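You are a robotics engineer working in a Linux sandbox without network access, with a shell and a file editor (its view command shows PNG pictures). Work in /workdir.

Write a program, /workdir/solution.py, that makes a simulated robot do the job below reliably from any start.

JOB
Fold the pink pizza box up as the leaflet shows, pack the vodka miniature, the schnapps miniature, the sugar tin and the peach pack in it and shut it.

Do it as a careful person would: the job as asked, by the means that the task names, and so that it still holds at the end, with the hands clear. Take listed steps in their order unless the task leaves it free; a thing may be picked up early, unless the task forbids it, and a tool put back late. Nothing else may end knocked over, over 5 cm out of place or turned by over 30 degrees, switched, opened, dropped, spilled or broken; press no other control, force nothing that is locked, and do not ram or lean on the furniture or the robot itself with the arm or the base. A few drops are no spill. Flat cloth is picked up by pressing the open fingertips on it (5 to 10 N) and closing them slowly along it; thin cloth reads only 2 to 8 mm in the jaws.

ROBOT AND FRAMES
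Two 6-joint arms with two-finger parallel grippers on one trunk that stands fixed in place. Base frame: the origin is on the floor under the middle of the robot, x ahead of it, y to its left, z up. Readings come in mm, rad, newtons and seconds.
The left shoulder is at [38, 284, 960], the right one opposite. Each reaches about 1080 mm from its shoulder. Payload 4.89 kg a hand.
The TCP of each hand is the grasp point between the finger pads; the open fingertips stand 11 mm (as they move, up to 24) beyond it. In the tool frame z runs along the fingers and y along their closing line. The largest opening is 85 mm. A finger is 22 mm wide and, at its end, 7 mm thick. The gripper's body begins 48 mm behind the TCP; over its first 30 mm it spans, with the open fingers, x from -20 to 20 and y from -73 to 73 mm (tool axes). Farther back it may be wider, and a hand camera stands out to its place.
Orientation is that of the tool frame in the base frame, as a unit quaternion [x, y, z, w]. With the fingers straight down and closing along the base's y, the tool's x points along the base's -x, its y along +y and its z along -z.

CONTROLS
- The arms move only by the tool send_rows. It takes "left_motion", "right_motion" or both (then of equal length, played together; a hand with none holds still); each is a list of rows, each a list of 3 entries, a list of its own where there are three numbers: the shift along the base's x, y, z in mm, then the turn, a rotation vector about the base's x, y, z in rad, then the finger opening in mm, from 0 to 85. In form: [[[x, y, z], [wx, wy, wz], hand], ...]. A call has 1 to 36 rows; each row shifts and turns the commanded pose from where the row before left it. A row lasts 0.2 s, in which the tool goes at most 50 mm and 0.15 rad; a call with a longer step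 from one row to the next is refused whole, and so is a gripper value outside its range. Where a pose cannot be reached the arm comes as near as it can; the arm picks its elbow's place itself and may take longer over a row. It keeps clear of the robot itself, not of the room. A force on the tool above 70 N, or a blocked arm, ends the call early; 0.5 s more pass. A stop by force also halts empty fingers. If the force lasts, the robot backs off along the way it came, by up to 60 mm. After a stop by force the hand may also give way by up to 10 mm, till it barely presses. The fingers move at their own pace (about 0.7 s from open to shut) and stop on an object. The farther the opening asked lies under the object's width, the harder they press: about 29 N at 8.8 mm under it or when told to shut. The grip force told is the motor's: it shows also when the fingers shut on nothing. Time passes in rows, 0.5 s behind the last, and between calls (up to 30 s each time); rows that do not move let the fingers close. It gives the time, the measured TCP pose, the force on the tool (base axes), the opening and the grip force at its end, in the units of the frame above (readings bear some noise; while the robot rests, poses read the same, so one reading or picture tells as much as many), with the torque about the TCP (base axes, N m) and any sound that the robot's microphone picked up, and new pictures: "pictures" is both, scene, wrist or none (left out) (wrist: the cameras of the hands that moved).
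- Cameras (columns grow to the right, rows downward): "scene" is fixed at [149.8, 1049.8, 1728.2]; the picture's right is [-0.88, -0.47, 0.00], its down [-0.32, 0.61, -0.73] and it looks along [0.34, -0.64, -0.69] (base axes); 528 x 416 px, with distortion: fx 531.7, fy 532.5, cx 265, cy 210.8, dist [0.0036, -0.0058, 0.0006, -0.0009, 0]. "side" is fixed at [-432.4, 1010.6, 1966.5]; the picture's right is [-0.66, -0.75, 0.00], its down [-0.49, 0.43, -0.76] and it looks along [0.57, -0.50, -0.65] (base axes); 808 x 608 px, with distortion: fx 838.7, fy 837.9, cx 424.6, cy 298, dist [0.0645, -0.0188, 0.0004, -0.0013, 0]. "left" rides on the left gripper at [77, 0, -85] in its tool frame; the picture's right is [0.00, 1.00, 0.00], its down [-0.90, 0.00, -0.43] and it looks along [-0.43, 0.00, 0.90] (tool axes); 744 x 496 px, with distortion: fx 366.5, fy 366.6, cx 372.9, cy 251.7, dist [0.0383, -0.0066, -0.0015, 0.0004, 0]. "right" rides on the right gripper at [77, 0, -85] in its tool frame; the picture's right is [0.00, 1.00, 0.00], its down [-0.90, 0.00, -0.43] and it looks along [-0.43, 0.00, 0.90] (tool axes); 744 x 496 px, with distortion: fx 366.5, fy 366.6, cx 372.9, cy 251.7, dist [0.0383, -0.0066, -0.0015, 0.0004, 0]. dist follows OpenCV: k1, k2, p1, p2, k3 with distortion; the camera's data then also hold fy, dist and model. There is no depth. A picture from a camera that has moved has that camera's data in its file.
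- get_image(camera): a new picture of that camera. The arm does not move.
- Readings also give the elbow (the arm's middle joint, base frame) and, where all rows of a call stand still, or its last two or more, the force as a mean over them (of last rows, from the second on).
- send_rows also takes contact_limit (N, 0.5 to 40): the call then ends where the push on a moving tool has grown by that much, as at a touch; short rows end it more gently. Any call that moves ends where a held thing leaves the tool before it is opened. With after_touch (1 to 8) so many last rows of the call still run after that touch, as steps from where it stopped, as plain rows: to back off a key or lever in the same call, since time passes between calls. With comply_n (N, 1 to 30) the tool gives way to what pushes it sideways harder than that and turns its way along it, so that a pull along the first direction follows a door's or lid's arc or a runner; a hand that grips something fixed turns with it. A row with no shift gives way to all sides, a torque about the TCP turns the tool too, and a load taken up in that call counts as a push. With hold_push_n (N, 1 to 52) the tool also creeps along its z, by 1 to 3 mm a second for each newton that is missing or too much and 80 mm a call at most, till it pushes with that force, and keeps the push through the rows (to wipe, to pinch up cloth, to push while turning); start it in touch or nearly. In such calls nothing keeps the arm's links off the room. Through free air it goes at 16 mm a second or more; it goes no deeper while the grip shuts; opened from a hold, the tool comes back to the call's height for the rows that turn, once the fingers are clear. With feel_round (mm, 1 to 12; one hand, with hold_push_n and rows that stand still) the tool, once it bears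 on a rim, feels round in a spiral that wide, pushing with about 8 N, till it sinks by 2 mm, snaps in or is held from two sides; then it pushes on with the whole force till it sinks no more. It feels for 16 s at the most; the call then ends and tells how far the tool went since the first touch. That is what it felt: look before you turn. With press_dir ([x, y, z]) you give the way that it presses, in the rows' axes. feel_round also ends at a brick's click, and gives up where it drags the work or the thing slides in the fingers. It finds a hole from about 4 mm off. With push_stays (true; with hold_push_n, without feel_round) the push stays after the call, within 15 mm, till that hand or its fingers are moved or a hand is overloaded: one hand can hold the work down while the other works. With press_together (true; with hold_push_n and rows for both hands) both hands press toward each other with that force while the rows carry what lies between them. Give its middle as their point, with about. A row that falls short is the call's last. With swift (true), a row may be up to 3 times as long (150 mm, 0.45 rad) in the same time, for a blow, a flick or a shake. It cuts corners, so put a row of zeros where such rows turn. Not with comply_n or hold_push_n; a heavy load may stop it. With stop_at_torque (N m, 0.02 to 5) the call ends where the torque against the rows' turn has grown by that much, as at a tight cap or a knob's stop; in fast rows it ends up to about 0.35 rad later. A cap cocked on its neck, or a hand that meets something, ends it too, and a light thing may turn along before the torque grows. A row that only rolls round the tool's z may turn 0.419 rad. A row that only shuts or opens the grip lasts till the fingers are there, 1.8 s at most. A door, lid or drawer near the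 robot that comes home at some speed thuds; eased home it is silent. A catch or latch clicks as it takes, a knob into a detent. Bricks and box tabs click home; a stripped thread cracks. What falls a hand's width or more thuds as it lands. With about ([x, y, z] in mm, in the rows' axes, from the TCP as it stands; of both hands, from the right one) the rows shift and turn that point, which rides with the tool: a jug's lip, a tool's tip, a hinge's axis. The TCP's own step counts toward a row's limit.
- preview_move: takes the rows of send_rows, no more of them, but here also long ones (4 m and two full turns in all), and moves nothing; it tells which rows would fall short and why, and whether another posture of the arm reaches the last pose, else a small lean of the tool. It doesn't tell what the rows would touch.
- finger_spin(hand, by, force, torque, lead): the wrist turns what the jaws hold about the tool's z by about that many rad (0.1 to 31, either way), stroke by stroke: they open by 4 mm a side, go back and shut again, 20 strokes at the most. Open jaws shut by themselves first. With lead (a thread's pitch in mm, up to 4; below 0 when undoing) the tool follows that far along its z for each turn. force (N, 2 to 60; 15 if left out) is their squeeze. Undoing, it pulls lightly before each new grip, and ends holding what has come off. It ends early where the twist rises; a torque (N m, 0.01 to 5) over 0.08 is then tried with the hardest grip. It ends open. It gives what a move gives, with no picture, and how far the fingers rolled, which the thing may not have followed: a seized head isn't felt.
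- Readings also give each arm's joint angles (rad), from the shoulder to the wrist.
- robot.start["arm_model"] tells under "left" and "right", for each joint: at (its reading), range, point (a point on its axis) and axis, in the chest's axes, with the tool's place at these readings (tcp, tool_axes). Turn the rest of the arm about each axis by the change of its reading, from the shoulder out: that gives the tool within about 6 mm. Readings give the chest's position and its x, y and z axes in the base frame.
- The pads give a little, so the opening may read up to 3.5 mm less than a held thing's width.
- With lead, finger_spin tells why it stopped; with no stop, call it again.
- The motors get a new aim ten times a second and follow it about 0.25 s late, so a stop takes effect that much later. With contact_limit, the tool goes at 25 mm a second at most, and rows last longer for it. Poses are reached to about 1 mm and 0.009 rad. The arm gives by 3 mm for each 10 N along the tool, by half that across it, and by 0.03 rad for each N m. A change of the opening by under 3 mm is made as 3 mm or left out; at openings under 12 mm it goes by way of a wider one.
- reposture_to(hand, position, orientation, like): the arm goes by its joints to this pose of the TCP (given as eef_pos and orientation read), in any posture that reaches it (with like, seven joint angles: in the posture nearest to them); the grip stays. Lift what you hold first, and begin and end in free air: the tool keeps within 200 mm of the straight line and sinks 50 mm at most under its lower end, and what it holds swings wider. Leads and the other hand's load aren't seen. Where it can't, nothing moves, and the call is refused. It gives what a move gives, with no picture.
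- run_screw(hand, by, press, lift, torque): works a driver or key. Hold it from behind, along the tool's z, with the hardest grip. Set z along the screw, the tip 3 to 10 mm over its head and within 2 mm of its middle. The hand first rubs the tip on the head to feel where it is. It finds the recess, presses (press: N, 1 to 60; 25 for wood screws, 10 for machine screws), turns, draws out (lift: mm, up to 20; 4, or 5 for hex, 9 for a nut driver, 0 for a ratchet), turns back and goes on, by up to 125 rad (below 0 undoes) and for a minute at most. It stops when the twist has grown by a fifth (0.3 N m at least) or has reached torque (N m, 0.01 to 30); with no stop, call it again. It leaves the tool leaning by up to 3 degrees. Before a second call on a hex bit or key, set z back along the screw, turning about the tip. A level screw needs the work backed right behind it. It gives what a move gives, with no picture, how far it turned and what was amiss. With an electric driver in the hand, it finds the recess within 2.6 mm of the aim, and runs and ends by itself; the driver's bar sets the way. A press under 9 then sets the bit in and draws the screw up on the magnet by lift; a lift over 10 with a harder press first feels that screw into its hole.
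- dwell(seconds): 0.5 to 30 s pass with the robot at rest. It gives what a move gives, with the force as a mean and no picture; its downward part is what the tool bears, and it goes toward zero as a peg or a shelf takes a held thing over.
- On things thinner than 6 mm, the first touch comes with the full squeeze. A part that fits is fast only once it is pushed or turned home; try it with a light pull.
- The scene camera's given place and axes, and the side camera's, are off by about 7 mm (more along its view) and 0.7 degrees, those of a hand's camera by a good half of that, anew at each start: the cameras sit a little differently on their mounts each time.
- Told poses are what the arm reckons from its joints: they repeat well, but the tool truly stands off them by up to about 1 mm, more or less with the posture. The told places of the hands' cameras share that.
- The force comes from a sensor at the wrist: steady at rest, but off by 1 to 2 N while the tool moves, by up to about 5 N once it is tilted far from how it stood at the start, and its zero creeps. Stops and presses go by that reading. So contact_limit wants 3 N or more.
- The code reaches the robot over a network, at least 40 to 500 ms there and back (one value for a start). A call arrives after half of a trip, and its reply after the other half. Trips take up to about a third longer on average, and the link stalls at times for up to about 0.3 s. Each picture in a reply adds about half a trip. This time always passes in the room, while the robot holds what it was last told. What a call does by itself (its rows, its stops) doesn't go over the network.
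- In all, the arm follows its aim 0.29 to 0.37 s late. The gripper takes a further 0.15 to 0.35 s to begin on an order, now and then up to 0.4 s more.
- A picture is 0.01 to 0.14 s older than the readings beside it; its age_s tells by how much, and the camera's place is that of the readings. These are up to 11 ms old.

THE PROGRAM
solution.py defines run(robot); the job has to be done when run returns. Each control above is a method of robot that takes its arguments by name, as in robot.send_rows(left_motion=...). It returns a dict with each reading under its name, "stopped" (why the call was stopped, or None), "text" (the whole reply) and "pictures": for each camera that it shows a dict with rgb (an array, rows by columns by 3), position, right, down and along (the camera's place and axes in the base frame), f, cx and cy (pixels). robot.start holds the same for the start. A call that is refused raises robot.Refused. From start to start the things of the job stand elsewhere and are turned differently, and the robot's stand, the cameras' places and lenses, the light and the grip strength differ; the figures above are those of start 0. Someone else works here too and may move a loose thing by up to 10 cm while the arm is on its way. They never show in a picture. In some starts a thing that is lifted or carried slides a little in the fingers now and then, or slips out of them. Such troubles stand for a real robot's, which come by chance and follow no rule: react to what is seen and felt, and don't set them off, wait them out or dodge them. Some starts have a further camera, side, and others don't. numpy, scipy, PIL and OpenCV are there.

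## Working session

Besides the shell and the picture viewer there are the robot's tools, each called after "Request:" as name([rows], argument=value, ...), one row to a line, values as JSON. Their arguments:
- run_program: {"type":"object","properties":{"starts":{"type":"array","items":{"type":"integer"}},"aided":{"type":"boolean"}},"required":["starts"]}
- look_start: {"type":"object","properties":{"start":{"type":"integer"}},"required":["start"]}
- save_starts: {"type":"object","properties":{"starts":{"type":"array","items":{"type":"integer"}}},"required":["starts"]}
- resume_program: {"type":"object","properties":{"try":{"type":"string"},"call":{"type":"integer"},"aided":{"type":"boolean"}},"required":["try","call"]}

Start 0 reads:
time_s: 0.0
left_eef_pos: [674.1, 183.8, 1016.0]
left_orientation: [0.0, 1.0, 0.0, 0.0]
left_force: [0.0, 0.0, 0.0]
left_ft_torque: [0.0, 0.0, 0.0]
left_grip_width: 85.2
left_finger_force: 0.2
left_joint angles: [0.162, 0.396, 0.0, 1.417, 1.813, 1.571, 0.162]
left_elbow: [221.0, 387.1, 1351.8]
right_eef_pos: [546.6, -235.3, 1047.3]
right_orientation: [0.001, 1.0, 0.0, 0.0]
right_force: [0.0, 0.0, 0.0]
right_ft_torque: [0.0, 0.0, 0.0]
right_grip_width: 85.2
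right_finger_force: 0.0
right_joint angles: [0.101, 0.054, 0.0, 1.761, 1.815, 1.571, 0.103]
right_elbow: [82.0, -411.0, 1384.0]
chest position: [0.1, -0.0, 960.0]
chest axes: [[1.0, 0.0, 0.0], [0.0, 1.0, 0.0], [0.0, 0.0, 1.0]]
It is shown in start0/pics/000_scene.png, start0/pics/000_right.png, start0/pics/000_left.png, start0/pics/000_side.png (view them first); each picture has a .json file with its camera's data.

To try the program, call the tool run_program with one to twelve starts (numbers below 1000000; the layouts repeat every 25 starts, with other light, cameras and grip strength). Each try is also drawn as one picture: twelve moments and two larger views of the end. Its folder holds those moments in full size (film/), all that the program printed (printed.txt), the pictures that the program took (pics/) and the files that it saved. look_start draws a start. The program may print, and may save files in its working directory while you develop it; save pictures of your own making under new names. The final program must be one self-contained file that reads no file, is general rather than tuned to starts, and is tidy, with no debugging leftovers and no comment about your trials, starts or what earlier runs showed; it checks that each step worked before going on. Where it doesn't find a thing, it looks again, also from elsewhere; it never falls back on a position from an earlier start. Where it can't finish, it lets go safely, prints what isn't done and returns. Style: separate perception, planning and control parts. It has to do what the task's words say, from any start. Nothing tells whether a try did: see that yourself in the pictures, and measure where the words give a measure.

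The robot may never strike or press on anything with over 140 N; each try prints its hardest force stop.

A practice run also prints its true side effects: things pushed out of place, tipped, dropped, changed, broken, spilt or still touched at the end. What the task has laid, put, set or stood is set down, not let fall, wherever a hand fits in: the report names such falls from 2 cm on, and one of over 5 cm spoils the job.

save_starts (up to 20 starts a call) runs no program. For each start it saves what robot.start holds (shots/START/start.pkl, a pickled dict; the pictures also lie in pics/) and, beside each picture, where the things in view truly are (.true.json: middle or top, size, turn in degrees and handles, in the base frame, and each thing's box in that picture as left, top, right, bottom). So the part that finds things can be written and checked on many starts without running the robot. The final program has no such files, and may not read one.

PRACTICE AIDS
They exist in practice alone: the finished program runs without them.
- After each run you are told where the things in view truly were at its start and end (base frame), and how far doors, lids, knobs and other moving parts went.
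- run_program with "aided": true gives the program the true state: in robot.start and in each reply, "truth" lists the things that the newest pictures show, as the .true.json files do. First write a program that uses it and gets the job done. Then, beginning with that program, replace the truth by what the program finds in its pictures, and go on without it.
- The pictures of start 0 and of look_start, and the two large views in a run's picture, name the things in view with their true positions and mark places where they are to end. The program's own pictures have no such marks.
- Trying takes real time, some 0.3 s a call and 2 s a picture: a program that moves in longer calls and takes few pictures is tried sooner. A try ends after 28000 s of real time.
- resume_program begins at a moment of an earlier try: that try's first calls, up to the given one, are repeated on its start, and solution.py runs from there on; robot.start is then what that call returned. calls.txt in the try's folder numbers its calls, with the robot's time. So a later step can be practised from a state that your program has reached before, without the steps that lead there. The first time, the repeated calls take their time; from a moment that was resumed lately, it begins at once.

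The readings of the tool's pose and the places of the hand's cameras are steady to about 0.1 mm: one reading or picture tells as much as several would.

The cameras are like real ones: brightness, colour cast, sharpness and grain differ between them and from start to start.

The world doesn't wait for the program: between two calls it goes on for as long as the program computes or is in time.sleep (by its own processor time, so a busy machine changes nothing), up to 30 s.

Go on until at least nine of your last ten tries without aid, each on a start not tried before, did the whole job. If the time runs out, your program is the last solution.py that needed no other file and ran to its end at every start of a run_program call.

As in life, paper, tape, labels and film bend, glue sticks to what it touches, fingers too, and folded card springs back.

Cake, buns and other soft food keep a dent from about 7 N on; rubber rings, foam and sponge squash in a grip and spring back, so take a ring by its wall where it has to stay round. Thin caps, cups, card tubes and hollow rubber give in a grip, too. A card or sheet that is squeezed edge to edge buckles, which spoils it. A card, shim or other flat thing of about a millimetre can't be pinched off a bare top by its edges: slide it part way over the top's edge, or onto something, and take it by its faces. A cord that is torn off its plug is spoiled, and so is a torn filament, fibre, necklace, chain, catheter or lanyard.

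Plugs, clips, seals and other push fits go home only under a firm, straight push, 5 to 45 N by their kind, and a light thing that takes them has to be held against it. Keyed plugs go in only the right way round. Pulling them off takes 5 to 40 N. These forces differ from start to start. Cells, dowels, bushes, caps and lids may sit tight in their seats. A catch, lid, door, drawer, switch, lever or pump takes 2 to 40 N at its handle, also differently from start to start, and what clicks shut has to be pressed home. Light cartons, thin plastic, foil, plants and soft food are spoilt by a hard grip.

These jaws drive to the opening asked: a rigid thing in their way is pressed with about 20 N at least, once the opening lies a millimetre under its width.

```bash
cd /workdir; ls -laR . | head -60; for f in start0/pics/*.json; do echo $f; cat $f; echo; done; nproc; free -g
```

```text
.:
total 16
drwxr-xr-x  4 agent agent 4096 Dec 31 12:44 .
drwxr-xr-x 22 root  root  4096 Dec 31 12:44 ..
drwxr-xr-x  2 agent agent 4096 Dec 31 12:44 pics
drwxr-xr-x  3 agent agent 4096 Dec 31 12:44 start0

./pics:
total 8
drwxr-xr-x 2 agent agent 4096 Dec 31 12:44 .
drwxr-xr-x 4 agent agent 4096 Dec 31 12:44 ..

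./start0:
total 12
drwxr-xr-x 3 agent agent 4096 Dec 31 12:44 .
drwxr-xr-x 4 agent agent 4096 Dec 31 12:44 ..
drwxr-xr-x 2 agent agent 4096 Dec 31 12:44 pics

./start0/pics:
total 1868
drwxr-xr-x 2 agent agent   4096 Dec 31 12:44 .
drwxr-xr-x 3 agent agent   4096 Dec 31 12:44 ..
-rw-r--r-- 1 agent agent    272 Jan  1  1970 000_left.json
-rw-r--r-- 1 agent agent 444294 Jan  1  1970 000_left.png
-rw-r--r-- 1 agent agent    272 Jan  1  1970 000_right.json
-rw-r--r-- 1 agent agent 474492 Jan  1  1970 000_right.png
-rw-r--r-- 1 agent agent    275 Jan  1  1970 000_scene.json
-rw-r--r-- 1 agent agent 286787 Jan  1  1970 000_scene.png
-rw-r--r-- 1 agent agent    278 Jan  1  1970 000_side.json
-rw-r--r-- 1 agent agent 674686 Jan  1  1970 000_side.png
start0/pics/000_left.json
{"position": [597.0, 184.2, 1101.0], "right": [-0.0017, 1.0, 0.0006], "down": [0.9027, 0.0013, 0.4302], "along": [0.4302, 0.0013, -0.9027], "f": 366.5, "cx": 372.9, "cy": 251.7, "fy": 366.6, "dist": [0.0383, -0.0066, -0.0015, 0.0004, 0], "model": "radial", "age_s": 0.037}
start0/pics/000_right.json
{"position": [470.0, -235.0, 1132.2], "right": [0.0006, 1.0, 0.0014], "down": [0.9031, -0.0012, 0.4293], "along": [0.4293, 0.001, -0.9031], "f": 366.5, "cx": 372.9, "cy": 251.7, "fy": 366.6, "dist": [0.0383, -0.0066, -0.0015, 0.0004, 0], "model": "radial", "age_s": 0.048}
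start0/pics/000_scene.json
{"position": [149.8, 1049.8, 1728.2], "right": [-0.884, -0.4675, 0.0], "down": [-0.3214, 0.6077, -0.7262], "along": [0.3395, -0.642, -0.6875], "f": 531.7, "cx": 265.0, "cy": 210.8, "fy": 532.5, "dist": [0.0036, -0.0058, 0.0006, -0.0009, 0], "model": "radial", "age_s": 0.039}
start0/pics/000_side.json
{"position": [-432.4, 1010.6, 1966.5], "right": [-0.6588, -0.7523, 0.0], "down": [-0.4918, 0.4306, -0.7568], "along": [0.5693, -0.4985, -0.6537], "f": 838.7, "cx": 424.6, "cy": 298.0, "fy": 837.9, "dist": [0.0645, -0.0188, 0.0004, -0.0013, 0], "model": "radial", "age_s": 0.048}
2
               total        used        free      shared  buff/cache   available
Mem:               3           0           3           0           0           3
Swap:              0           0           0
```

View /workdir/start0/pics/000_scene.png

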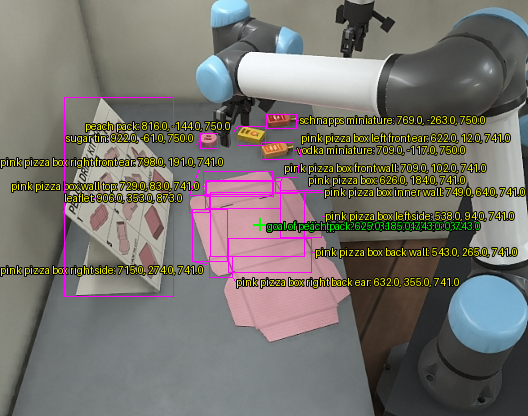

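View /workdir/start0/pics/000_right.png

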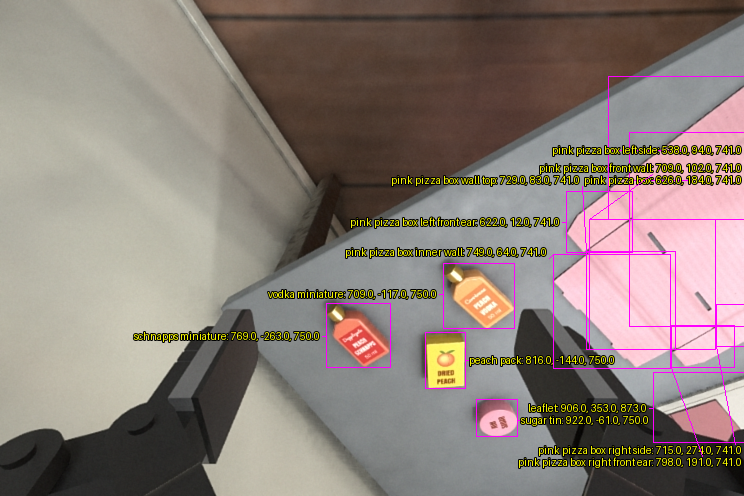

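View /workdir/start0/pics/000_left.png

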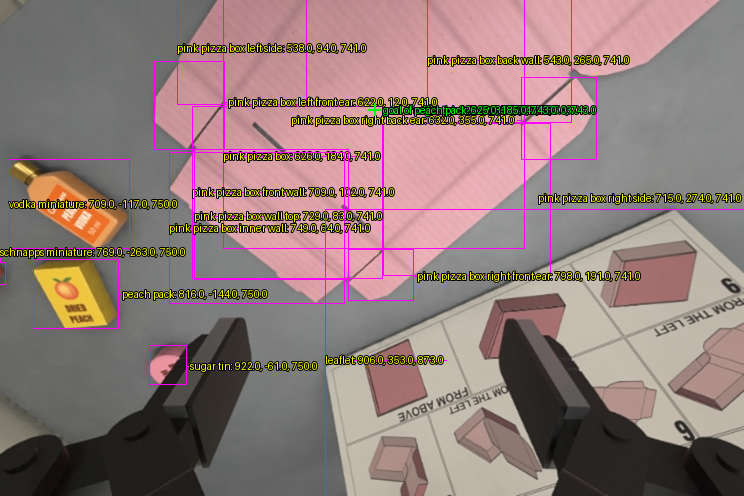

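View /workdir/start0/pics/000_side.png

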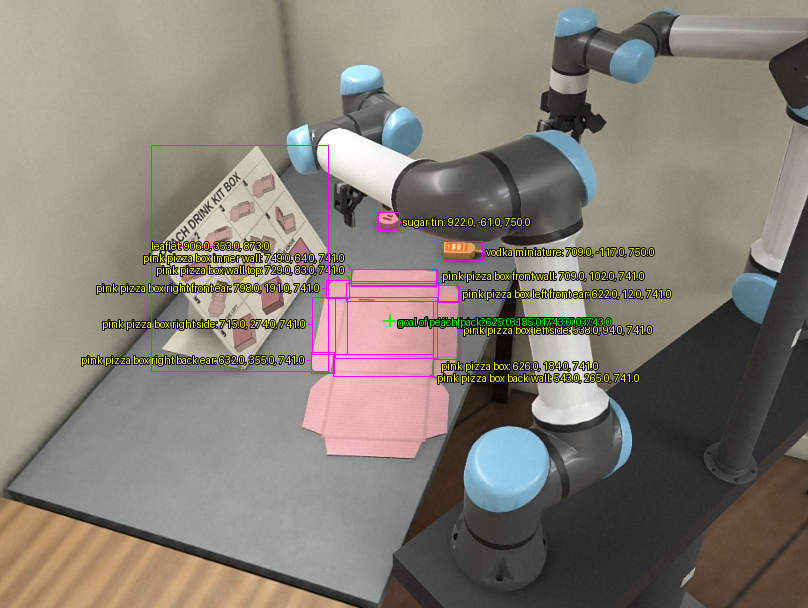

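Request:
save_starts(starts=[0,1,2,3,4,5,6,7,8,9,10,11,12,13,14,15,16,17,18,19])

```text
shots/0: start.pkl, pics/000_scene.true.json, pics/000_right.true.json, pics/000_left.true.json, pics/000_side.true.json
shots/1: start.pkl, pics/000_scene.true.json, pics/000_right.true.json, pics/000_left.true.json, pics/000_side.true.json
shots/2: start.pkl, pics/000_scene.true.json, pics/000_right.true.json, pics/000_left.true.json, pics/000_side.true.json
shots/3: start.pkl, pics/000_scene.true.json, pics/000_right.true.json, pics/000_left.true.json, pics/000_side.true.json
shots/4: start.pkl, pics/000_scene.true.json, pics/000_right.true.json, pics/000_left.true.json, pics/000_side.true.json
shots/5: start.pkl, pics/000_scene.true.json, pics/000_right.true.json, pics/000_left.true.json, pics/000_side.true.json
shots/6: start.pkl, pics/000_scene.true.json, pics/000_right.true.json, pics/000_left.true.json, pics/000_side.true.json
shots/7: start.pkl, pics/000_scene.true.json, pics/000_right.true.json, pics/000_left.true.json, pics/000_side.true.json
shots/8: start.pkl, pics/000_scene.true.json, pics/000_right.true.json, pics/000_left.true.json, pics/000_side.true.json
shots/9: start.pkl, pics/000_scene.true.json, pics/000_right.true.json, pics/000_left.true.json, pics/000_side.true.json
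shots/10: start.pkl, pics/000_scene.true.json, pics/000_right.true.json, pics/000_left.true.json, pics/000_side.true.json
shots/11: start.pkl, pics/000_scene.true.json, pics/000_right.true.json, pics/000_left.true.json, pics/000_side.true.json
shots/12: start.pkl, pics/000_scene.true.json, pics/000_right.true.json, pics/000_left.true.json, pics/000_side.true.json
shots/13: start.pkl, pics/000_scene.true.json, pics/000_right.true.json, pics/000_left.true.json, pics/000_side.true.json
shots/14: start.pkl, pics/000_scene.true.json, pics/000_right.true.json, pics/000_left.true.json, pics/000_side.true.json
shots/15: start.pkl, pics/000_scene.true.json, pics/000_right.true.json, pics/000_left.true.json, pics/000_side.true.json
shots/16: start.pkl, pics/000_scene.true.json, pics/000_right.true.json, pics/000_left.true.json, pics/000_side.true.json
shots/17: start.pkl, pics/000_scene.true.json, pics/000_right.true.json, pics/000_left.true.json, pics/000_side.true.json
shots/18: start.pkl, pics/000_scene.true.json, pics/000_right.true.json, pics/000_left.true.json, pics/000_side.true.json
shots/19: start.pkl, pics/000_scene.true.json, pics/000_right.true.json, pics/000_left.true.json, pics/000_side.true.json
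```

Request:
save_starts(starts=[20,21,22,23,24])

```text
shots/20: start.pkl, pics/000_scene.true.json, pics/000_right.true.json, pics/000_left.true.json, pics/000_side.true.json
shots/21: start.pkl, pics/000_scene.true.json, pics/000_right.true.json, pics/000_left.true.json, pics/000_side.true.json
shots/22: start.pkl, pics/000_scene.true.json, pics/000_right.true.json, pics/000_left.true.json, pics/000_side.true.json
shots/23: start.pkl, pics/000_scene.true.json, pics/000_right.true.json, pics/000_left.true.json, pics/000_side.true.json
shots/24: start.pkl, pics/000_scene.true.json, pics/000_right.true.json, pics/000_left.true.json, pics/000_side.true.json
```

```bash
cd /workdir; ls shots shots/0 shots/0/pics; cat shots/0/pics/000_scene.true.json; python3 -c "
import pickle
d=pickle.load(open('shots/0/start.pkl','rb'))
for k,v in d.items():
    if k=='pictures':
        for c,p in v.items(): print(c,{a:(b.shape if a=='rgb' else b) for a,b in p.items()})
    else: print(k,repr(v))
"
```

```text
shots:
0
1
10
11
12
13
14
15
16
17
18
19
2
20
21
22
23
24
3
4
5
6
7
8
9

shots/0:
pics
start.pkl

shots/0/pics:
000_left.json
000_left.png
000_left.true.json
000_right.json
000_right.png
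000_right.true.json
000_scene.json
000_scene.png
000_scene.true.json
000_side.json
000_side.png
000_side.true.json
{"time_s": 0.0, "things": [{"name": "pink pizza box", "centre": [626.0, 184.0, 741.0], "size": [203.0, 183.0, 3.0], "yaw": 46.0, "tilt": 0, "foot_top_z": [740.0, 743.0], "box": [210, 192, 304, 256]}, {"name": "vodka miniature", "centre": [709.0, -117.0, 750.0], "size": [44.0, 94.0, 21.0], "yaw": 136.0, "tilt": 0, "foot_top_z": [740.0, 761.0], "box": [261, 142, 293, 159]}, {"name": "pink pizza box inside", "top": [625.0, 185.0, 743.0], "size": [176.0, 146.0], "yaw": 46.0}, {"name": "schnapps miniature", "centre": [769.0, -263.0, 750.0], "size": [44.0, 94.0, 21.0], "yaw": 128.0, "tilt": 0, "foot_top_z": [740.0, 761.0], "box": [266, 114, 296, 128]}, {"name": "sugar tin", "centre": [922.0, -61.0, 750.0], "size": [53.0, 53.0, 20.0], "yaw": -158.0, "tilt": 0, "foot_top_z": [740.0, 760.0], "box": [200, 133, 217, 148]}, {"name": "peach pack", "centre": [816.0, -144.0, 750.0], "size": [48.0, 75.0, 20.0], "yaw": 95.0, "tilt": 0, "foot_top_z": [740.0, 760.0], "box": [237, 126, 265, 145]}, {"name": "pink pizza box front wall", "centre": [709.0, 102.0, 741.0], "moves": "turns", "axis": [-0.7, -0.71, 0.0], "pivot": [692.0, 120.0, 741.0], "now": -0.0, "shut_open": [90.0, 0.0], "box": [205, 181, 280, 208]}, {"name": "pink pizza box right side", "centre": [715.0, 274.0, 741.0], "moves": "turns", "axis": [0.71, -0.7, 0.0], "pivot": [697.0, 256.0, 741.0], "now": 0.0, "shut_open": [90.0, 0.0], "box": [192, 209, 227, 261]}, {"name": "pink pizza box wall top", "centre": [729.0, 83.0, 741.0], "moves": "turns", "axis": [-0.7, -0.71, 0.0], "pivot": [726.0, 85.0, 741.0], "now": -0.0, "shut_open": [90.0, 0.0], "box": [206, 180, 273, 196]}, {"name": "pink pizza box right front ear", "centre":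 [798.0, 191.0, 741.0], "handles": [[811.0, 172.0, 741.0]], "moves": "turns", "axis": [-0.7, -0.71, 0.0], "pivot": [778.0, 212.0, 741.0], "now": -0.0, "shut_open": [90.0, 0.0], "box": [189, 195, 209, 212]}, {"name": "pink pizza box inner wall", "centre": [749.0, 64.0, 741.0], "handles": [[760.0, 52.0, 741.0]], "moves": "turns", "axis": [-0.7, -0.71, 0.0], "pivot": [731.0, 81.0, 741.0], "now": 0.0, "shut_open": [90.0, 0.0], "box": [203, 171, 272, 194]}, {"name": "pink pizza box back wall", "centre": [543.0, 265.0, 741.0], "moves": "turns", "axis": [0.7, 0.71, 0.0], "pivot": [561.0, 248.0, 741.0], "now": -0.0, "shut_open": [90.0, 0.0], "box": [228, 238, 311, 272]}, {"name": "pink pizza box left side", "centre": [538.0, 94.0, 741.0], "moves": "turns", "axis": [-0.71, 0.7, 0.0], "pivot": [555.0, 111.0, 741.0], "now": 0.0, "shut_open": [90.0, 0.0], "box": [280, 190, 321, 237]}, {"name": "pink pizza box right back ear", "centre": [632.0, 355.0, 741.0], "handles": [[614.0, 367.0, 741.0]], "moves": "turns", "axis": [0.7, 0.71, 0.0], "pivot": [652.0, 336.0, 741.0], "now": 0.0, "shut_open": [90.0, 0.0], "box": [209, 256, 232, 277]}, {"name": "pink pizza box left front ear", "centre": [622.0, 12.0, 741.0], "handles": [[645.0, 3.0, 741.0]], "moves": "turns", "axis": [-0.7, -0.71, 0.0], "pivot": [600.0, 32.0, 741.0], "now": -0.0, "shut_open": [90.0, 0.0], "box": [275, 177, 297, 193]}, {"name": "leaflet", "centre": [906.0, 353.0, 873.0], "size": [420.0, 193.0, 265.0], "yaw": -60.0, "tilt": 0, "foot_top_z": [740.0, 1005.0], "box": [64, 97, 173, 296]}]}stopped None
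text 'time_s: 0.0\nleft_eef_pos: [674.1, 183.8, 1016.0]\nleft_orientation: [0.0, 1.0, 0.0, 0.0]\nleft_force: [0.0, 0.0, 0.0]\nleft_ft_torque: [0.0, 0.0, 0.0]\nleft_grip_width: 85.2\nleft_finger_force: 0.2\nleft_joint angles: [0.162, 0.396, 0.0, 1.417, 1.813, 1.571, 0.162]\nleft_elbow: [221.0, 387.1, 1351.8]\nright_eef_pos: [546.6, -235.3, 1047.3]\nright_orientation: [0.001, 1.0, 0.0, 0.0]\nright_force: [0.0, 0.0, 0.0]\nright_ft_torque: [0.0, 0.0, 0.0]\nright_grip_width: 85.2\nright_finger_force: 0.0\nright_joint angles: [0.101, 0.054, 0.0, 1.761, 1.815, 1.571, 0.103]\nright_elbow: [82.0, -411.0, 1384.0]\nchest position: [0.1, -0.0, 960.0]\nchest axes: [[1.0, 0.0, 0.0], [0.0, 1.0, 0.0], [0.0, 0.0, 1.0]]'
time_s 0.0
left_eef_pos [674.1, 183.8, 1016.0]
left_orientation [0.0, 1.0, 0.0, 0.0]
left_force [0.0, 0.0, 0.0]
left_ft_torque [0.0, 0.0, 0.0]
left_grip_width 85.2
left_finger_force 0.2
left_joint angles [0.162, 0.396, 0.0, 1.417, 1.813, 1.571, 0.162]
left_elbow [221.0, 387.1, 1351.8]
right_eef_pos [546.6, -235.3, 1047.3]
right_orientation [0.001, 1.0, 0.0, 0.0]
right_force [0.0, 0.0, 0.0]
right_ft_torque [0.0, 0.0, 0.0]
right_grip_width 85.2
right_finger_force 0.0
right_joint angles [0.101, 0.054, 0.0, 1.761, 1.815, 1.571, 0.103]
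right_elbow [82.0, -411.0, 1384.0]
chest position [0.1, -0.0, 960.0]
chest axes [[1.0, 0.0, 0.0], [0.0, 1.0, 0.0], [0.0, 0.0, 1.0]]
scene {'position': array([ 149.8, 1049.8, 1728.2]), 'right': array([-0.884 , -0.4675,  0.    ]), 'down': array([-0.3214,  0.6077, -0.7262]), 'along': array([ 0.3395, -0.642 , -0.6875]), 'f': 531.7, 'cx': 265.0, 'cy': 210.8, 'fy': 532.5, 'dist': array([ 0.0036, -0.0058,  0.0006, -0.0009,  0.    ]), 'model': 'radial', 'age_s': 0.039, 'rgb': (416, 528, 3)}
right {'position': array([ 470. , -235. , 1132.2]), 'right': array([6.0e-04, 1.0e+00, 1.4e-03]), 'down': array([ 0.9031, -0.0012,  0.4293]), 'along': array([ 0.4293,  0.001 , -0.9031]), 'f': 366.5, 'cx': 372.9, 'cy': 251.7, 'fy': 366.6, 'dist': array([ 0.0383, -0.0066, -0.0015,  0.0004,  0.    ]), 'model': 'radial', 'age_s': 0.048, 'rgb': (496, 744, 3)}
left {'position': array([ 597. ,  184.2, 1101. ]), 'right': array([-1.7e-03,  1.0e+00,  6.0e-04]), 'down': array([0.9027, 0.0013, 0.4302]), 'along': array([ 0.4302,  0.0013, -0.9027]), 'f': 366.5, 'cx': 372.9, 'cy': 251.7, 'fy': 366.6, 'dist': array([ 0.0383, -0.0066, -0.0015,  0.0004,  0.    ]), 'model': 'radial', 'age_s': 0.037, 'rgb': (496, 744, 3)}
side {'position': array([-432.4, 1010.6, 1966.5]), 'right': array([-0.6588, -0.7523,  0.    ]), 'down': array([-0.4918,  0.4306, -0.7568]), 'along': array([ 0.5693, -0.4985, -0.6537]), 'f': 838.7, 'cx': 424.6, 'cy': 298.0, 'fy': 837.9, 'dist': array([ 0.0645, -0.0188,  0.0004, -0.0013,  0.    ]), 'model': 'radial', 'age_s': 0.048, 'rgb': (608, 808, 3)}
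arm_model {'left': {'at': [0.16214, 0.39567, 0.0, 1.41756, 1.81357, 1.57062, 0.16284], 'range': [[-2.96706, 2.96706], [-1.65806, 1.95477], [0.0, 0.0], [0.03491, 2.86234], [-1.15192, 4.76475], [-2.96706, 2.96706], [-3.05433, 3.05433]], 'point': [[60.0, 420.0, 0.0], [37.7, 283.8, 0.0], [37.7, 283.8, 0.0], [220.6, 386.7, 392.2], [596.1, 325.2, 298.0], [575.6, 199.9, 298.0], [674.3, 183.7, 198.1]], 'axis': [[0.0, 0.0, -1.0], [0.1614, 0.9869, 0.0], [0.0, 0.0, 0.0], [0.1614, 0.9869, 0.0], [-0.1614, -0.9869, 0.0], [0.9869, -0.1614, 0.0003], [-0.0003, 0.0003, 1.0]], 'slides': [False, False, False, False, False, False, False], 'tcp': [674.4, 183.7, 56.0], 'tool_axes': [[-1.0, -0.0008, -0.0003], [-0.0008, 1.0, -0.0003], [0.0003, -0.0003, -1.0]]}, 'right': {'at': [0.1021, 0.05358, 0.0, 1.76174, 1.81479, 1.57027, 0.10367], 'range': [[-2.96706, 2.96706], [-1.65806, 1.95477], [0.0, 0.0], [0.03491, 2.86234], [-1.15192, 4.76475], [-2.96706, 2.96706], [-3.05433, 3.05433]], 'point': [[60.0, -420.0, 0.0], [45.9, -282.7, 0.0], [45.9, -282.7, 0.0], [81.9, -410.7, 424.4], [460.3, -372.0, 329.5], [447.3, -245.6, 329.5], [546.8, -235.4, 229.4]], 'axis': [[0.0, 0.0, 1.0], [-0.1019, 0.9948, 0.0], [0.0, 0.0, 0.0], [-0.1019, 0.9948, 0.0], [0.1019, -0.9948, 0.0], [-0.9948, -0.1019, 0.0005], [-0.0005, 0.0004, -1.0]], 'slides': [False, False, False, False, False, False, False], 'tcp': [546.7, -235.3, 87.4], 'tool_axes': [[-1.0, 0.0016, 0.0005], [0.0016, 1.0, 0.0004], [-0.0005, 0.0004, -1.0]]}}
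```

```bash
cd /workdir; mkdir -p dev; cat > dev/common.py <<'E'
import json,pickle,glob,numpy as np,cv2
def truth(s):
    T={}
    for f in sorted(glob.glob(f'/workdir/shots/{s}/pics/*.true.json')):
        for t in json.load(open(f))['things']:
            T[t['name']]=t
    return T
def start(s): return pickle.load(open(f'/workdir/shots/{s}/start.pkl','rb'))
E
cd dev; python3 -c "
from common import *
for s in range(25):
    T=truth(s); d=start(s)
    print('==',s,list(d['pictures']),d['left_eef_pos'],d['right_eef_pos'],d['chest position'])
    for n,t in T.items():
        if 'moves' not in t: print('   ',n,t.get('centre',t.get('top')),t.get('size'),t.get('yaw'))
"
python3 -c "
from common import *
ims=[cv2.resize(start(s)['pictures']['scene']['rgb'],(396,312)) for s in range(25)]
M=np.vstack([np.hstack(ims[i*5:i*5+5]) for i in range(5)])
cv2.imwrite('/workdir/dev/m.png',M[:,:,::-1])
"
```

```text
== 0 ['scene', 'right', 'left', 'side'] [674.1, 183.8, 1016.0] [546.6, -235.3, 1047.3] [0.1, -0.0, 960.0]
    pink pizza box [626.0, 184.0, 741.0] [203.0, 183.0, 3.0] 46.0
    vodka miniature [709.0, -117.0, 750.0] [44.0, 94.0, 21.0] 136.0
    pink pizza box inside [625.0, 185.0, 743.0] [176.0, 146.0] 46.0
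    schnapps miniature [769.0, -263.0, 750.0] [44.0, 94.0, 21.0] 128.0
    sugar tin [922.0, -61.0, 750.0] [53.0, 53.0, 20.0] -158.0
    peach pack [816.0, -144.0, 750.0] [48.0, 75.0, 20.0] 95.0
    leaflet [906.0, 353.0, 873.0] [420.0, 193.0, 265.0] -60.0
== 1 ['scene', 'right', 'left', 'side'] [577.7, 226.1, 1078.7] [539.3, -153.8, 1048.9] [-0.1, 0.1, 960.1]
    pink pizza box [648.0, 249.0, 741.0] [203.0, 183.0, 3.0] 32.0
    vodka miniature [822.0, -150.0, 750.0] [44.0, 94.0, 21.0] -161.0
    pink pizza box inside [647.0, 250.0, 743.0] [176.0, 146.0] 32.0
    schnapps miniature [714.0, -136.0, 750.0] [44.0, 94.0, 21.0] 91.0
    sugar tin [822.0, -13.0, 750.0] [53.0, 53.0, 20.0] -41.0
    peach pack [994.0, 17.0, 750.0] [48.0, 75.0, 20.0] -37.0
== 2 ['scene', 'right', 'left', 'side'] [526.3, 192.4, 1017.1] [609.0, -288.1, 1043.4] [0.1, -0.1, 960.1]
    pink pizza box [730.0, 126.0, 741.0] [203.0, 183.0, 3.0] 23.0
    vodka miniature [959.0, -20.0, 750.0] [44.0, 94.0, 21.0] 129.0
    pink pizza box inside [729.0, 127.0, 743.0] [176.0, 146.0] 23.0
    schnapps miniature [770.0, -223.0, 750.0] [44.0, 94.0, 21.0] 35.0
    sugar tin [981.0, -220.0, 750.0] [53.0, 53.0, 20.0] -5.0
    peach pack [878.0, -170.0, 750.0] [48.0, 75.0, 20.0] 7.0
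== 3 ['scene', 'right', 'left', 'side'] [701.1, 397.2, 1027.5] [594.8, -128.2, 1062.9] [-0.1, 0.2, 960.0]
    pink pizza box [616.0, 260.0, 741.0] [203.0, 183.0, 3.0] 14.0
    vodka miniature [694.0, 15.0, 750.0] [44.0, 94.0, 21.0] 110.0
    pink pizza box inside [616.0, 262.0, 743.0] [176.0, 146.0] 14.0
    schnapps miniature [704.0, -95.0, 750.0] [44.0, 94.0, 21.0] 27.0
    sugar tin [859.0, 165.0, 750.0] [53.0, 53.0, 20.0] -83.0
    peach pack [834.0, 72.0, 750.0] [48.0, 75.0, 20.0] 1.0
    leaflet [842.0, 523.0, 873.0] [420.0, 193.0, 265.0] -60.0
== 4 ['scene', 'right', 'left', 'side'] [686.6, 414.4, 1010.0] [630.5, -177.0, 1078.8] [0.0, 0.0, 960.1]
    pink pizza box [688.0, 213.0, 741.0] [203.0, 183.0, 3.0] 34.0
    vodka miniature [664.0, -105.0, 750.0] [44.0, 94.0, 21.0] -68.0
    pink pizza box inside [687.0, 214.0, 743.0] [176.0, 146.0] 34.0
    schnapps miniature [828.0, -61.0, 750.0] [44.0, 94.0, 21.0] 24.0
    sugar tin [963.0, 99.0, 750.0] [53.0, 53.0, 20.0] 118.0
    peach pack [924.0, -113.0, 750.0] [48.0, 75.0, 20.0] 81.0
    leaflet [906.0, 453.0, 873.0] [420.0, 193.0, 265.0] -60.0
== 5 ['scene', 'right', 'left', 'side'] [695.9, 260.2, 1023.5] [527.0, -190.2, 1063.7] [0.1, 0.0, 960.0]
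    pink pizza box [694.0, 212.0, 741.0] [203.0, 183.0, 3.0] 42.0
    vodka miniature [822.0, -75.0, 750.0] [44.0, 94.0, 21.0] -87.0
    pink pizza box inside [693.0, 213.0, 743.0] [176.0, 146.0] 42.0
    schnapps miniature [709.0, -156.0, 750.0] [44.0, 94.0, 21.0] 26.0
    sugar tin [851.0, -245.0, 750.0] [53.0, 53.0, 20.0] 39.0
    peach pack [961.0, -42.0, 750.0] [48.0, 75.0, 20.0] -61.0
== 6 ['scene', 'right', 'left', 'side'] [621.2, 342.4, 1036.3] [634.4, -122.9, 1049.2] [0.1, 0.1, 960.0]
    pink pizza box [567.0, 277.0, 741.0] [203.0, 183.0, 3.0] 52.0
    vodka miniature [725.0, 63.0, 750.0] [44.0, 94.0, 21.0] -45.0
    pink pizza box inside [566.0, 278.0, 743.0] [176.0, 146.0] 52.0
    schnapps miniature [679.0, -52.0, 750.0] [44.0, 94.0, 21.0] 38.0
    sugar tin [909.0, 36.0, 750.0] [53.0, 53.0, 20.0] 108.0
    peach pack [702.0, -198.0, 750.0] [48.0, 75.0, 20.0] -124.0
    leaflet [829.0, 498.0, 873.0] [420.0, 193.0, 265.0] -58.0
== 7 ['scene', 'right', 'left', 'side'] [628.8, 226.7, 987.9] [503.0, -248.1, 1071.0] [0.0, 0.0, 960.1]
    pink pizza box [685.0, 221.0, 741.0] [203.0, 183.0, 3.0] 49.0
    vodka miniature [788.0, -283.0, 750.0] [44.0, 94.0, 21.0] -34.0
    pink pizza box inside [684.0, 222.0, 743.0] [176.0, 146.0] 49.0
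    schnapps miniature [729.0, -158.0, 750.0] [44.0, 94.0, 21.0] -34.0
    sugar tin [622.0, -42.0, 750.0] [53.0, 53.0, 20.0] 112.0
    peach pack [857.0, -162.0, 750.0] [48.0, 75.0, 20.0] -56.0
== 8 ['scene', 'right', 'left', 'side'] [567.6, 349.5, 1053.9] [536.2, -163.4, 997.2] [-0.0, -0.0, 960.2]
    pink pizza box [633.0, 249.0, 741.0] [203.0, 183.0, 3.0] 34.0
    vodka miniature [571.0, -26.0, 750.0] [44.0, 94.0, 21.0] 36.0
    pink pizza box inside [632.0, 251.0, 743.0] [176.0, 146.0] 34.0
    schnapps miniature [799.0, -75.0, 750.0] [44.0, 94.0, 21.0] 169.0
    sugar tin [688.0, -191.0, 750.0] [53.0, 53.0, 20.0] -169.0
    peach pack [938.0, -68.0, 750.0] [48.0, 75.0, 20.0] -148.0
== 9 ['scene', 'right', 'left', 'side'] [577.2, 394.6, 1079.3] [580.0, -174.4, 1068.2] [0.0, -0.0, 960.0]
    pink pizza box [624.0, 286.0, 741.0] [203.0, 183.0, 3.0] 17.0
    vodka miniature [611.0, 13.0, 750.0] [44.0, 94.0, 21.0] -41.0
    pink pizza box inside [623.0, 288.0, 743.0] [176.0, 146.0] 17.0
    schnapps miniature [853.0, 79.0, 750.0] [44.0, 94.0, 21.0] -87.0
    sugar tin [830.0, -3.0, 750.0] [53.0, 53.0, 20.0] -134.0
    peach pack [981.0, -71.0, 750.0] [48.0, 75.0, 20.0] -130.0
    leaflet [888.0, 472.0, 873.0] [420.0, 193.0, 265.0] -58.0
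== 10 ['scene', 'right', 'left', 'side'] [529.3, 184.8, 976.3] [560.9, -250.9, 1005.8] [0.0, 0.2, 960.0]
    pink pizza box [694.0, 90.0, 741.0] [203.0, 183.0, 3.0] 58.0
    vodka miniature [955.0, -63.0, 750.0] [44.0, 94.0, 21.0] -110.0
    pink pizza box inside [693.0, 91.0, 743.0] [176.0, 146.0] 58.0
    schnapps miniature [735.0, -294.0, 750.0] [44.0, 94.0, 21.0] -95.0
    sugar tin [696.0, -206.0, 750.0] [53.0, 53.0, 20.0] 164.0
    peach pack [915.0, -174.0, 750.0] [48.0, 75.0, 20.0] 147.0
== 11 ['scene', 'right', 'left', 'side'] [637.6, 160.5, 991.7] [580.4, -258.0, 1014.1] [0.1, -0.1, 960.0]
    pink pizza box [732.0, 119.0, 741.0] [203.0, 183.0, 3.0] 15.0
    vodka miniature [783.0, -152.0, 750.0] [44.0, 94.0, 21.0] -59.0
    pink pizza box inside [731.0, 121.0, 743.0] [176.0, 146.0] 15.0
    schnapps miniature [826.0, -302.0, 750.0] [44.0, 94.0, 21.0] -143.0
    sugar tin [675.0, -140.0, 750.0] [53.0, 53.0, 20.0] 44.0
    peach pack [953.0, -156.0, 750.0] [48.0, 75.0, 20.0] 143.0
== 12 ['scene', 'right', 'left', 'side'] [589.5, 314.8, 1071.5] [635.9, -130.7, 1018.7] [0.0, 0.2, 960.1]
    pink pizza box [634.0, 282.0, 741.0] [203.0, 183.0, 3.0] 14.0
    vodka miniature [716.0, -164.0, 750.0] [44.0, 94.0, 21.0] -75.0
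    pink pizza box inside [633.0, 284.0, 743.0] [176.0, 146.0] 14.0
    schnapps miniature [796.0, 44.0, 750.0] [44.0, 94.0, 21.0] -30.0
    sugar tin [883.0, 133.0, 750.0] [53.0, 53.0, 20.0] 177.0
    peach pack [936.0, -112.0, 750.0] [48.0, 75.0, 20.0] -157.0
== 13 ['scene', 'right', 'left', 'side'] [691.0, 263.9, 1008.5] [593.7, -337.8, 986.6] [-0.1, -0.0, 960.0]
    pink pizza box [748.0, 147.0, 741.0] [203.0, 183.0, 3.0] 43.0
    vodka miniature [1039.0, -268.0, 750.0] [44.0, 94.0, 21.0] 112.0
    pink pizza box inside [747.0, 148.0, 743.0] [176.0, 146.0] 43.0
    schnapps miniature [951.0, -112.0, 750.0] [44.0, 94.0, 21.0] -174.0
    sugar tin [846.0, -145.0, 750.0] [53.0, 53.0, 20.0] -15.0
    peach pack [1083.0, -161.0, 750.0] [48.0, 75.0, 20.0] -177.0
    leaflet [1000.0, 307.0, 873.0] [420.0, 193.0, 265.0] -59.0
== 14 ['scene', 'right', 'left', 'side'] [541.5, 145.6, 993.9] [484.3, -280.9, 1070.2] [0.1, 0.0, 959.9]
    pink pizza box [767.0, 103.0, 741.0] [203.0, 183.0, 3.0] 49.0
    vodka miniature [682.0, -145.0, 750.0] [44.0, 94.0, 21.0] -93.0
    pink pizza box inside [766.0, 104.0, 743.0] [176.0, 146.0] 49.0
    schnapps miniature [853.0, -237.0, 750.0] [44.0, 94.0, 21.0] 64.0
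    sugar tin [888.0, -138.0, 750.0] [53.0, 53.0, 20.0] 67.0
    peach pack [1020.0, -127.0, 750.0] [48.0, 75.0, 20.0] 77.0
== 15 ['scene', 'right', 'left', 'side'] [655.5, 313.1, 1068.3] [625.4, -173.0, 1058.2] [0.1, 0.2, 960.0]
    pink pizza box [659.0, 201.0, 741.0] [203.0, 183.0, 3.0] 47.0
    vodka miniature [720.0, -76.0, 750.0] [44.0, 94.0, 21.0] 136.0
    pink pizza box inside [658.0, 202.0, 743.0] [176.0, 146.0] 47.0
    schnapps miniature [852.0, -97.0, 750.0] [44.0, 94.0, 21.0] 139.0
    sugar tin [817.0, -268.0, 750.0] [53.0, 53.0, 20.0] 125.0
    peach pack [1004.0, 24.0, 750.0] [48.0, 75.0, 20.0] 123.0
== 16 ['scene', 'right', 'left', 'side'] [619.8, 277.6, 1026.4] [541.1, -145.8, 1075.0] [0.1, -0.2, 960.0]
    pink pizza box [696.0, 216.0, 741.0] [203.0, 183.0, 3.0] 46.0
    vodka miniature [632.0, -60.0, 750.0] [44.0, 94.0, 21.0] -23.0
    pink pizza box inside [695.0, 218.0, 743.0] [176.0, 146.0] 46.0
    schnapps miniature [699.0, -203.0, 750.0] [44.0, 94.0, 21.0] -160.0
    sugar tin [896.0, 43.0, 750.0] [53.0, 53.0, 20.0] 67.0
    peach pack [790.0, -219.0, 750.0] [48.0, 75.0, 20.0] -176.0
    leaflet [897.0, 424.0, 873.0] [420.0, 193.0, 265.0] -59.0
== 17 ['scene', 'right', 'left', 'side'] [567.8, 235.6, 1059.3] [607.4, -232.4, 1037.3] [-0.2, -0.2, 959.9]
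    pink pizza box [681.0, 159.0, 741.0] [203.0, 183.0, 3.0] 50.0
    vodka miniature [727.0, -121.0, 750.0] [44.0, 94.0, 21.0] 147.0
    pink pizza box inside [680.0, 160.0, 743.0] [176.0, 146.0] 50.0
    schnapps miniature [900.0, -102.0, 750.0] [44.0, 94.0, 21.0] 83.0
    sugar tin [943.0, -20.0, 750.0] [53.0, 53.0, 20.0] 42.0
    peach pack [720.0, -231.0, 750.0] [48.0, 75.0, 20.0] 90.0
== 18 ['scene', 'right', 'left', 'side'] [585.0, 251.1, 1043.1] [575.0, -203.5, 1059.4] [-0.0, -0.2, 960.0]
    pink pizza box [774.0, 200.0, 741.0] [203.0, 183.0, 3.0] 18.0
    vodka miniature [822.0, -77.0, 750.0] [44.0, 94.0, 21.0] -49.0
    pink pizza box inside [773.0, 201.0, 743.0] [176.0, 146.0] 18.0
    schnapps miniature [920.0, -117.0, 750.0] [44.0, 94.0, 21.0] 14.0
    sugar tin [990.0, 39.0, 750.0] [53.0, 53.0, 20.0] -153.0
    peach pack [1011.0, -104.0, 750.0] [48.0, 75.0, 20.0] -12.0
== 19 ['scene', 'right', 'left', 'side'] [620.1, 306.0, 973.4] [557.6, -210.2, 1049.5] [-0.0, -0.1, 960.1]
    pink pizza box [671.0, 263.0, 741.0] [203.0, 183.0, 3.0] 36.0
    vodka miniature [678.0, -27.0, 750.0] [44.0, 94.0, 21.0] 3.0
    pink pizza box inside [670.0, 264.0, 743.0] [176.0, 146.0] 36.0
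    schnapps miniature [793.0, -112.0, 750.0] [44.0, 94.0, 21.0] -17.0
    sugar tin [936.0, 70.0, 750.0] [53.0, 53.0, 20.0] -35.0
    peach pack [912.0, -45.0, 750.0] [48.0, 75.0, 20.0] -23.0
== 20 ['scene', 'right', 'left', 'side'] [633.0, 243.2, 1029.7] [654.2, -302.3, 1028.3] [-0.1, -0.0, 960.0]
    pink pizza box [789.0, 142.0, 741.0] [203.0, 183.0, 3.0] 45.0
    vodka miniature [866.0, -138.0, 750.0] [44.0, 94.0, 21.0] -68.0
    pink pizza box inside [788.0, 143.0, 743.0] [176.0, 146.0] 45.0
    schnapps miniature [857.0, -274.0, 750.0] [44.0, 94.0, 21.0] -2.0
    sugar tin [1012.0, -24.0, 750.0] [53.0, 53.0, 20.0] 147.0
    peach pack [1012.0, -170.0, 750.0] [48.0, 75.0, 20.0] -57.0
== 21 ['scene', 'right', 'left', 'side'] [617.4, 291.3, 1047.0] [643.0, -305.3, 992.0] [-0.3, -0.1, 960.1]
    pink pizza box [706.0, 195.0, 741.0] [203.0, 183.0, 3.0] 52.0
    vodka miniature [685.0, -90.0, 750.0] [44.0, 94.0, 21.0] -45.0
    pink pizza box inside [704.0, 196.0, 743.0] [176.0, 146.0] 52.0
    schnapps miniature [779.0, -239.0, 750.0] [44.0, 94.0, 21.0] -142.0
    sugar tin [855.0, -57.0, 750.0] [53.0, 53.0, 20.0] -68.0
    peach pack [1020.0, -137.0, 750.0] [48.0, 75.0, 20.0] 84.0
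    leaflet [933.0, 382.0, 873.0] [420.0, 193.0, 265.0] -58.0
== 22 ['scene', 'right', 'left', 'side'] [567.4, 215.4, 1039.6] [670.6, -337.1, 1071.8] [0.1, 0.1, 960.0]
    pink pizza box [743.0, 137.0, 741.0] [203.0, 183.0, 3.0] 57.0
    vodka miniature [796.0, -128.0, 750.0] [44.0, 94.0, 21.0] -129.0
    pink pizza box inside [742.0, 138.0, 743.0] [176.0, 146.0] 57.0
    schnapps miniature [868.0, -295.0, 750.0] [44.0, 94.0, 21.0] 92.0
    sugar tin [979.0, -9.0, 750.0] [53.0, 53.0, 20.0] -86.0
    peach pack [977.0, -141.0, 750.0] [48.0, 75.0, 20.0] -89.0
== 23 ['scene', 'right', 'left', 'side'] [550.5, 246.0, 1077.0] [679.7, -342.1, 1067.2] [-0.0, 0.1, 959.9]
    pink pizza box [748.0, 101.0, 741.0] [203.0, 183.0, 3.0] 51.0
    vodka miniature [864.0, -159.0, 750.0] [44.0, 94.0, 21.0] 16.0
    pink pizza box inside [746.0, 102.0, 743.0] [176.0, 146.0] 51.0
    schnapps miniature [825.0, -287.0, 750.0] [44.0, 94.0, 21.0] 114.0
    sugar tin [1000.0, -70.0, 750.0] [53.0, 53.0, 20.0] 35.0
    peach pack [987.0, -176.0, 750.0] [48.0, 75.0, 20.0] -118.0
== 24 ['scene', 'right', 'left', 'side'] [689.7, 416.7, 1037.5] [539.1, -154.6, 1021.8] [0.1, 0.0, 959.8]
    pink pizza box [563.0, 278.0, 741.0] [203.0, 183.0, 3.0] 41.0
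    vodka miniature [598.0, -5.0, 750.0] [44.0, 94.0, 21.0] -74.0
    pink pizza box inside [562.0, 280.0, 743.0] [176.0, 146.0] 41.0
    schnapps miniature [719.0, -121.0, 750.0] [44.0, 94.0, 21.0] 34.0
    sugar tin [847.0, 168.0, 750.0] [53.0, 53.0, 20.0] 134.0
    peach pack [842.0, 54.0, 750.0] [48.0, 75.0, 20.0] -150.0
    leaflet [842.0, 469.0, 873.0] [420.0, 193.0, 265.0] -57.0
```

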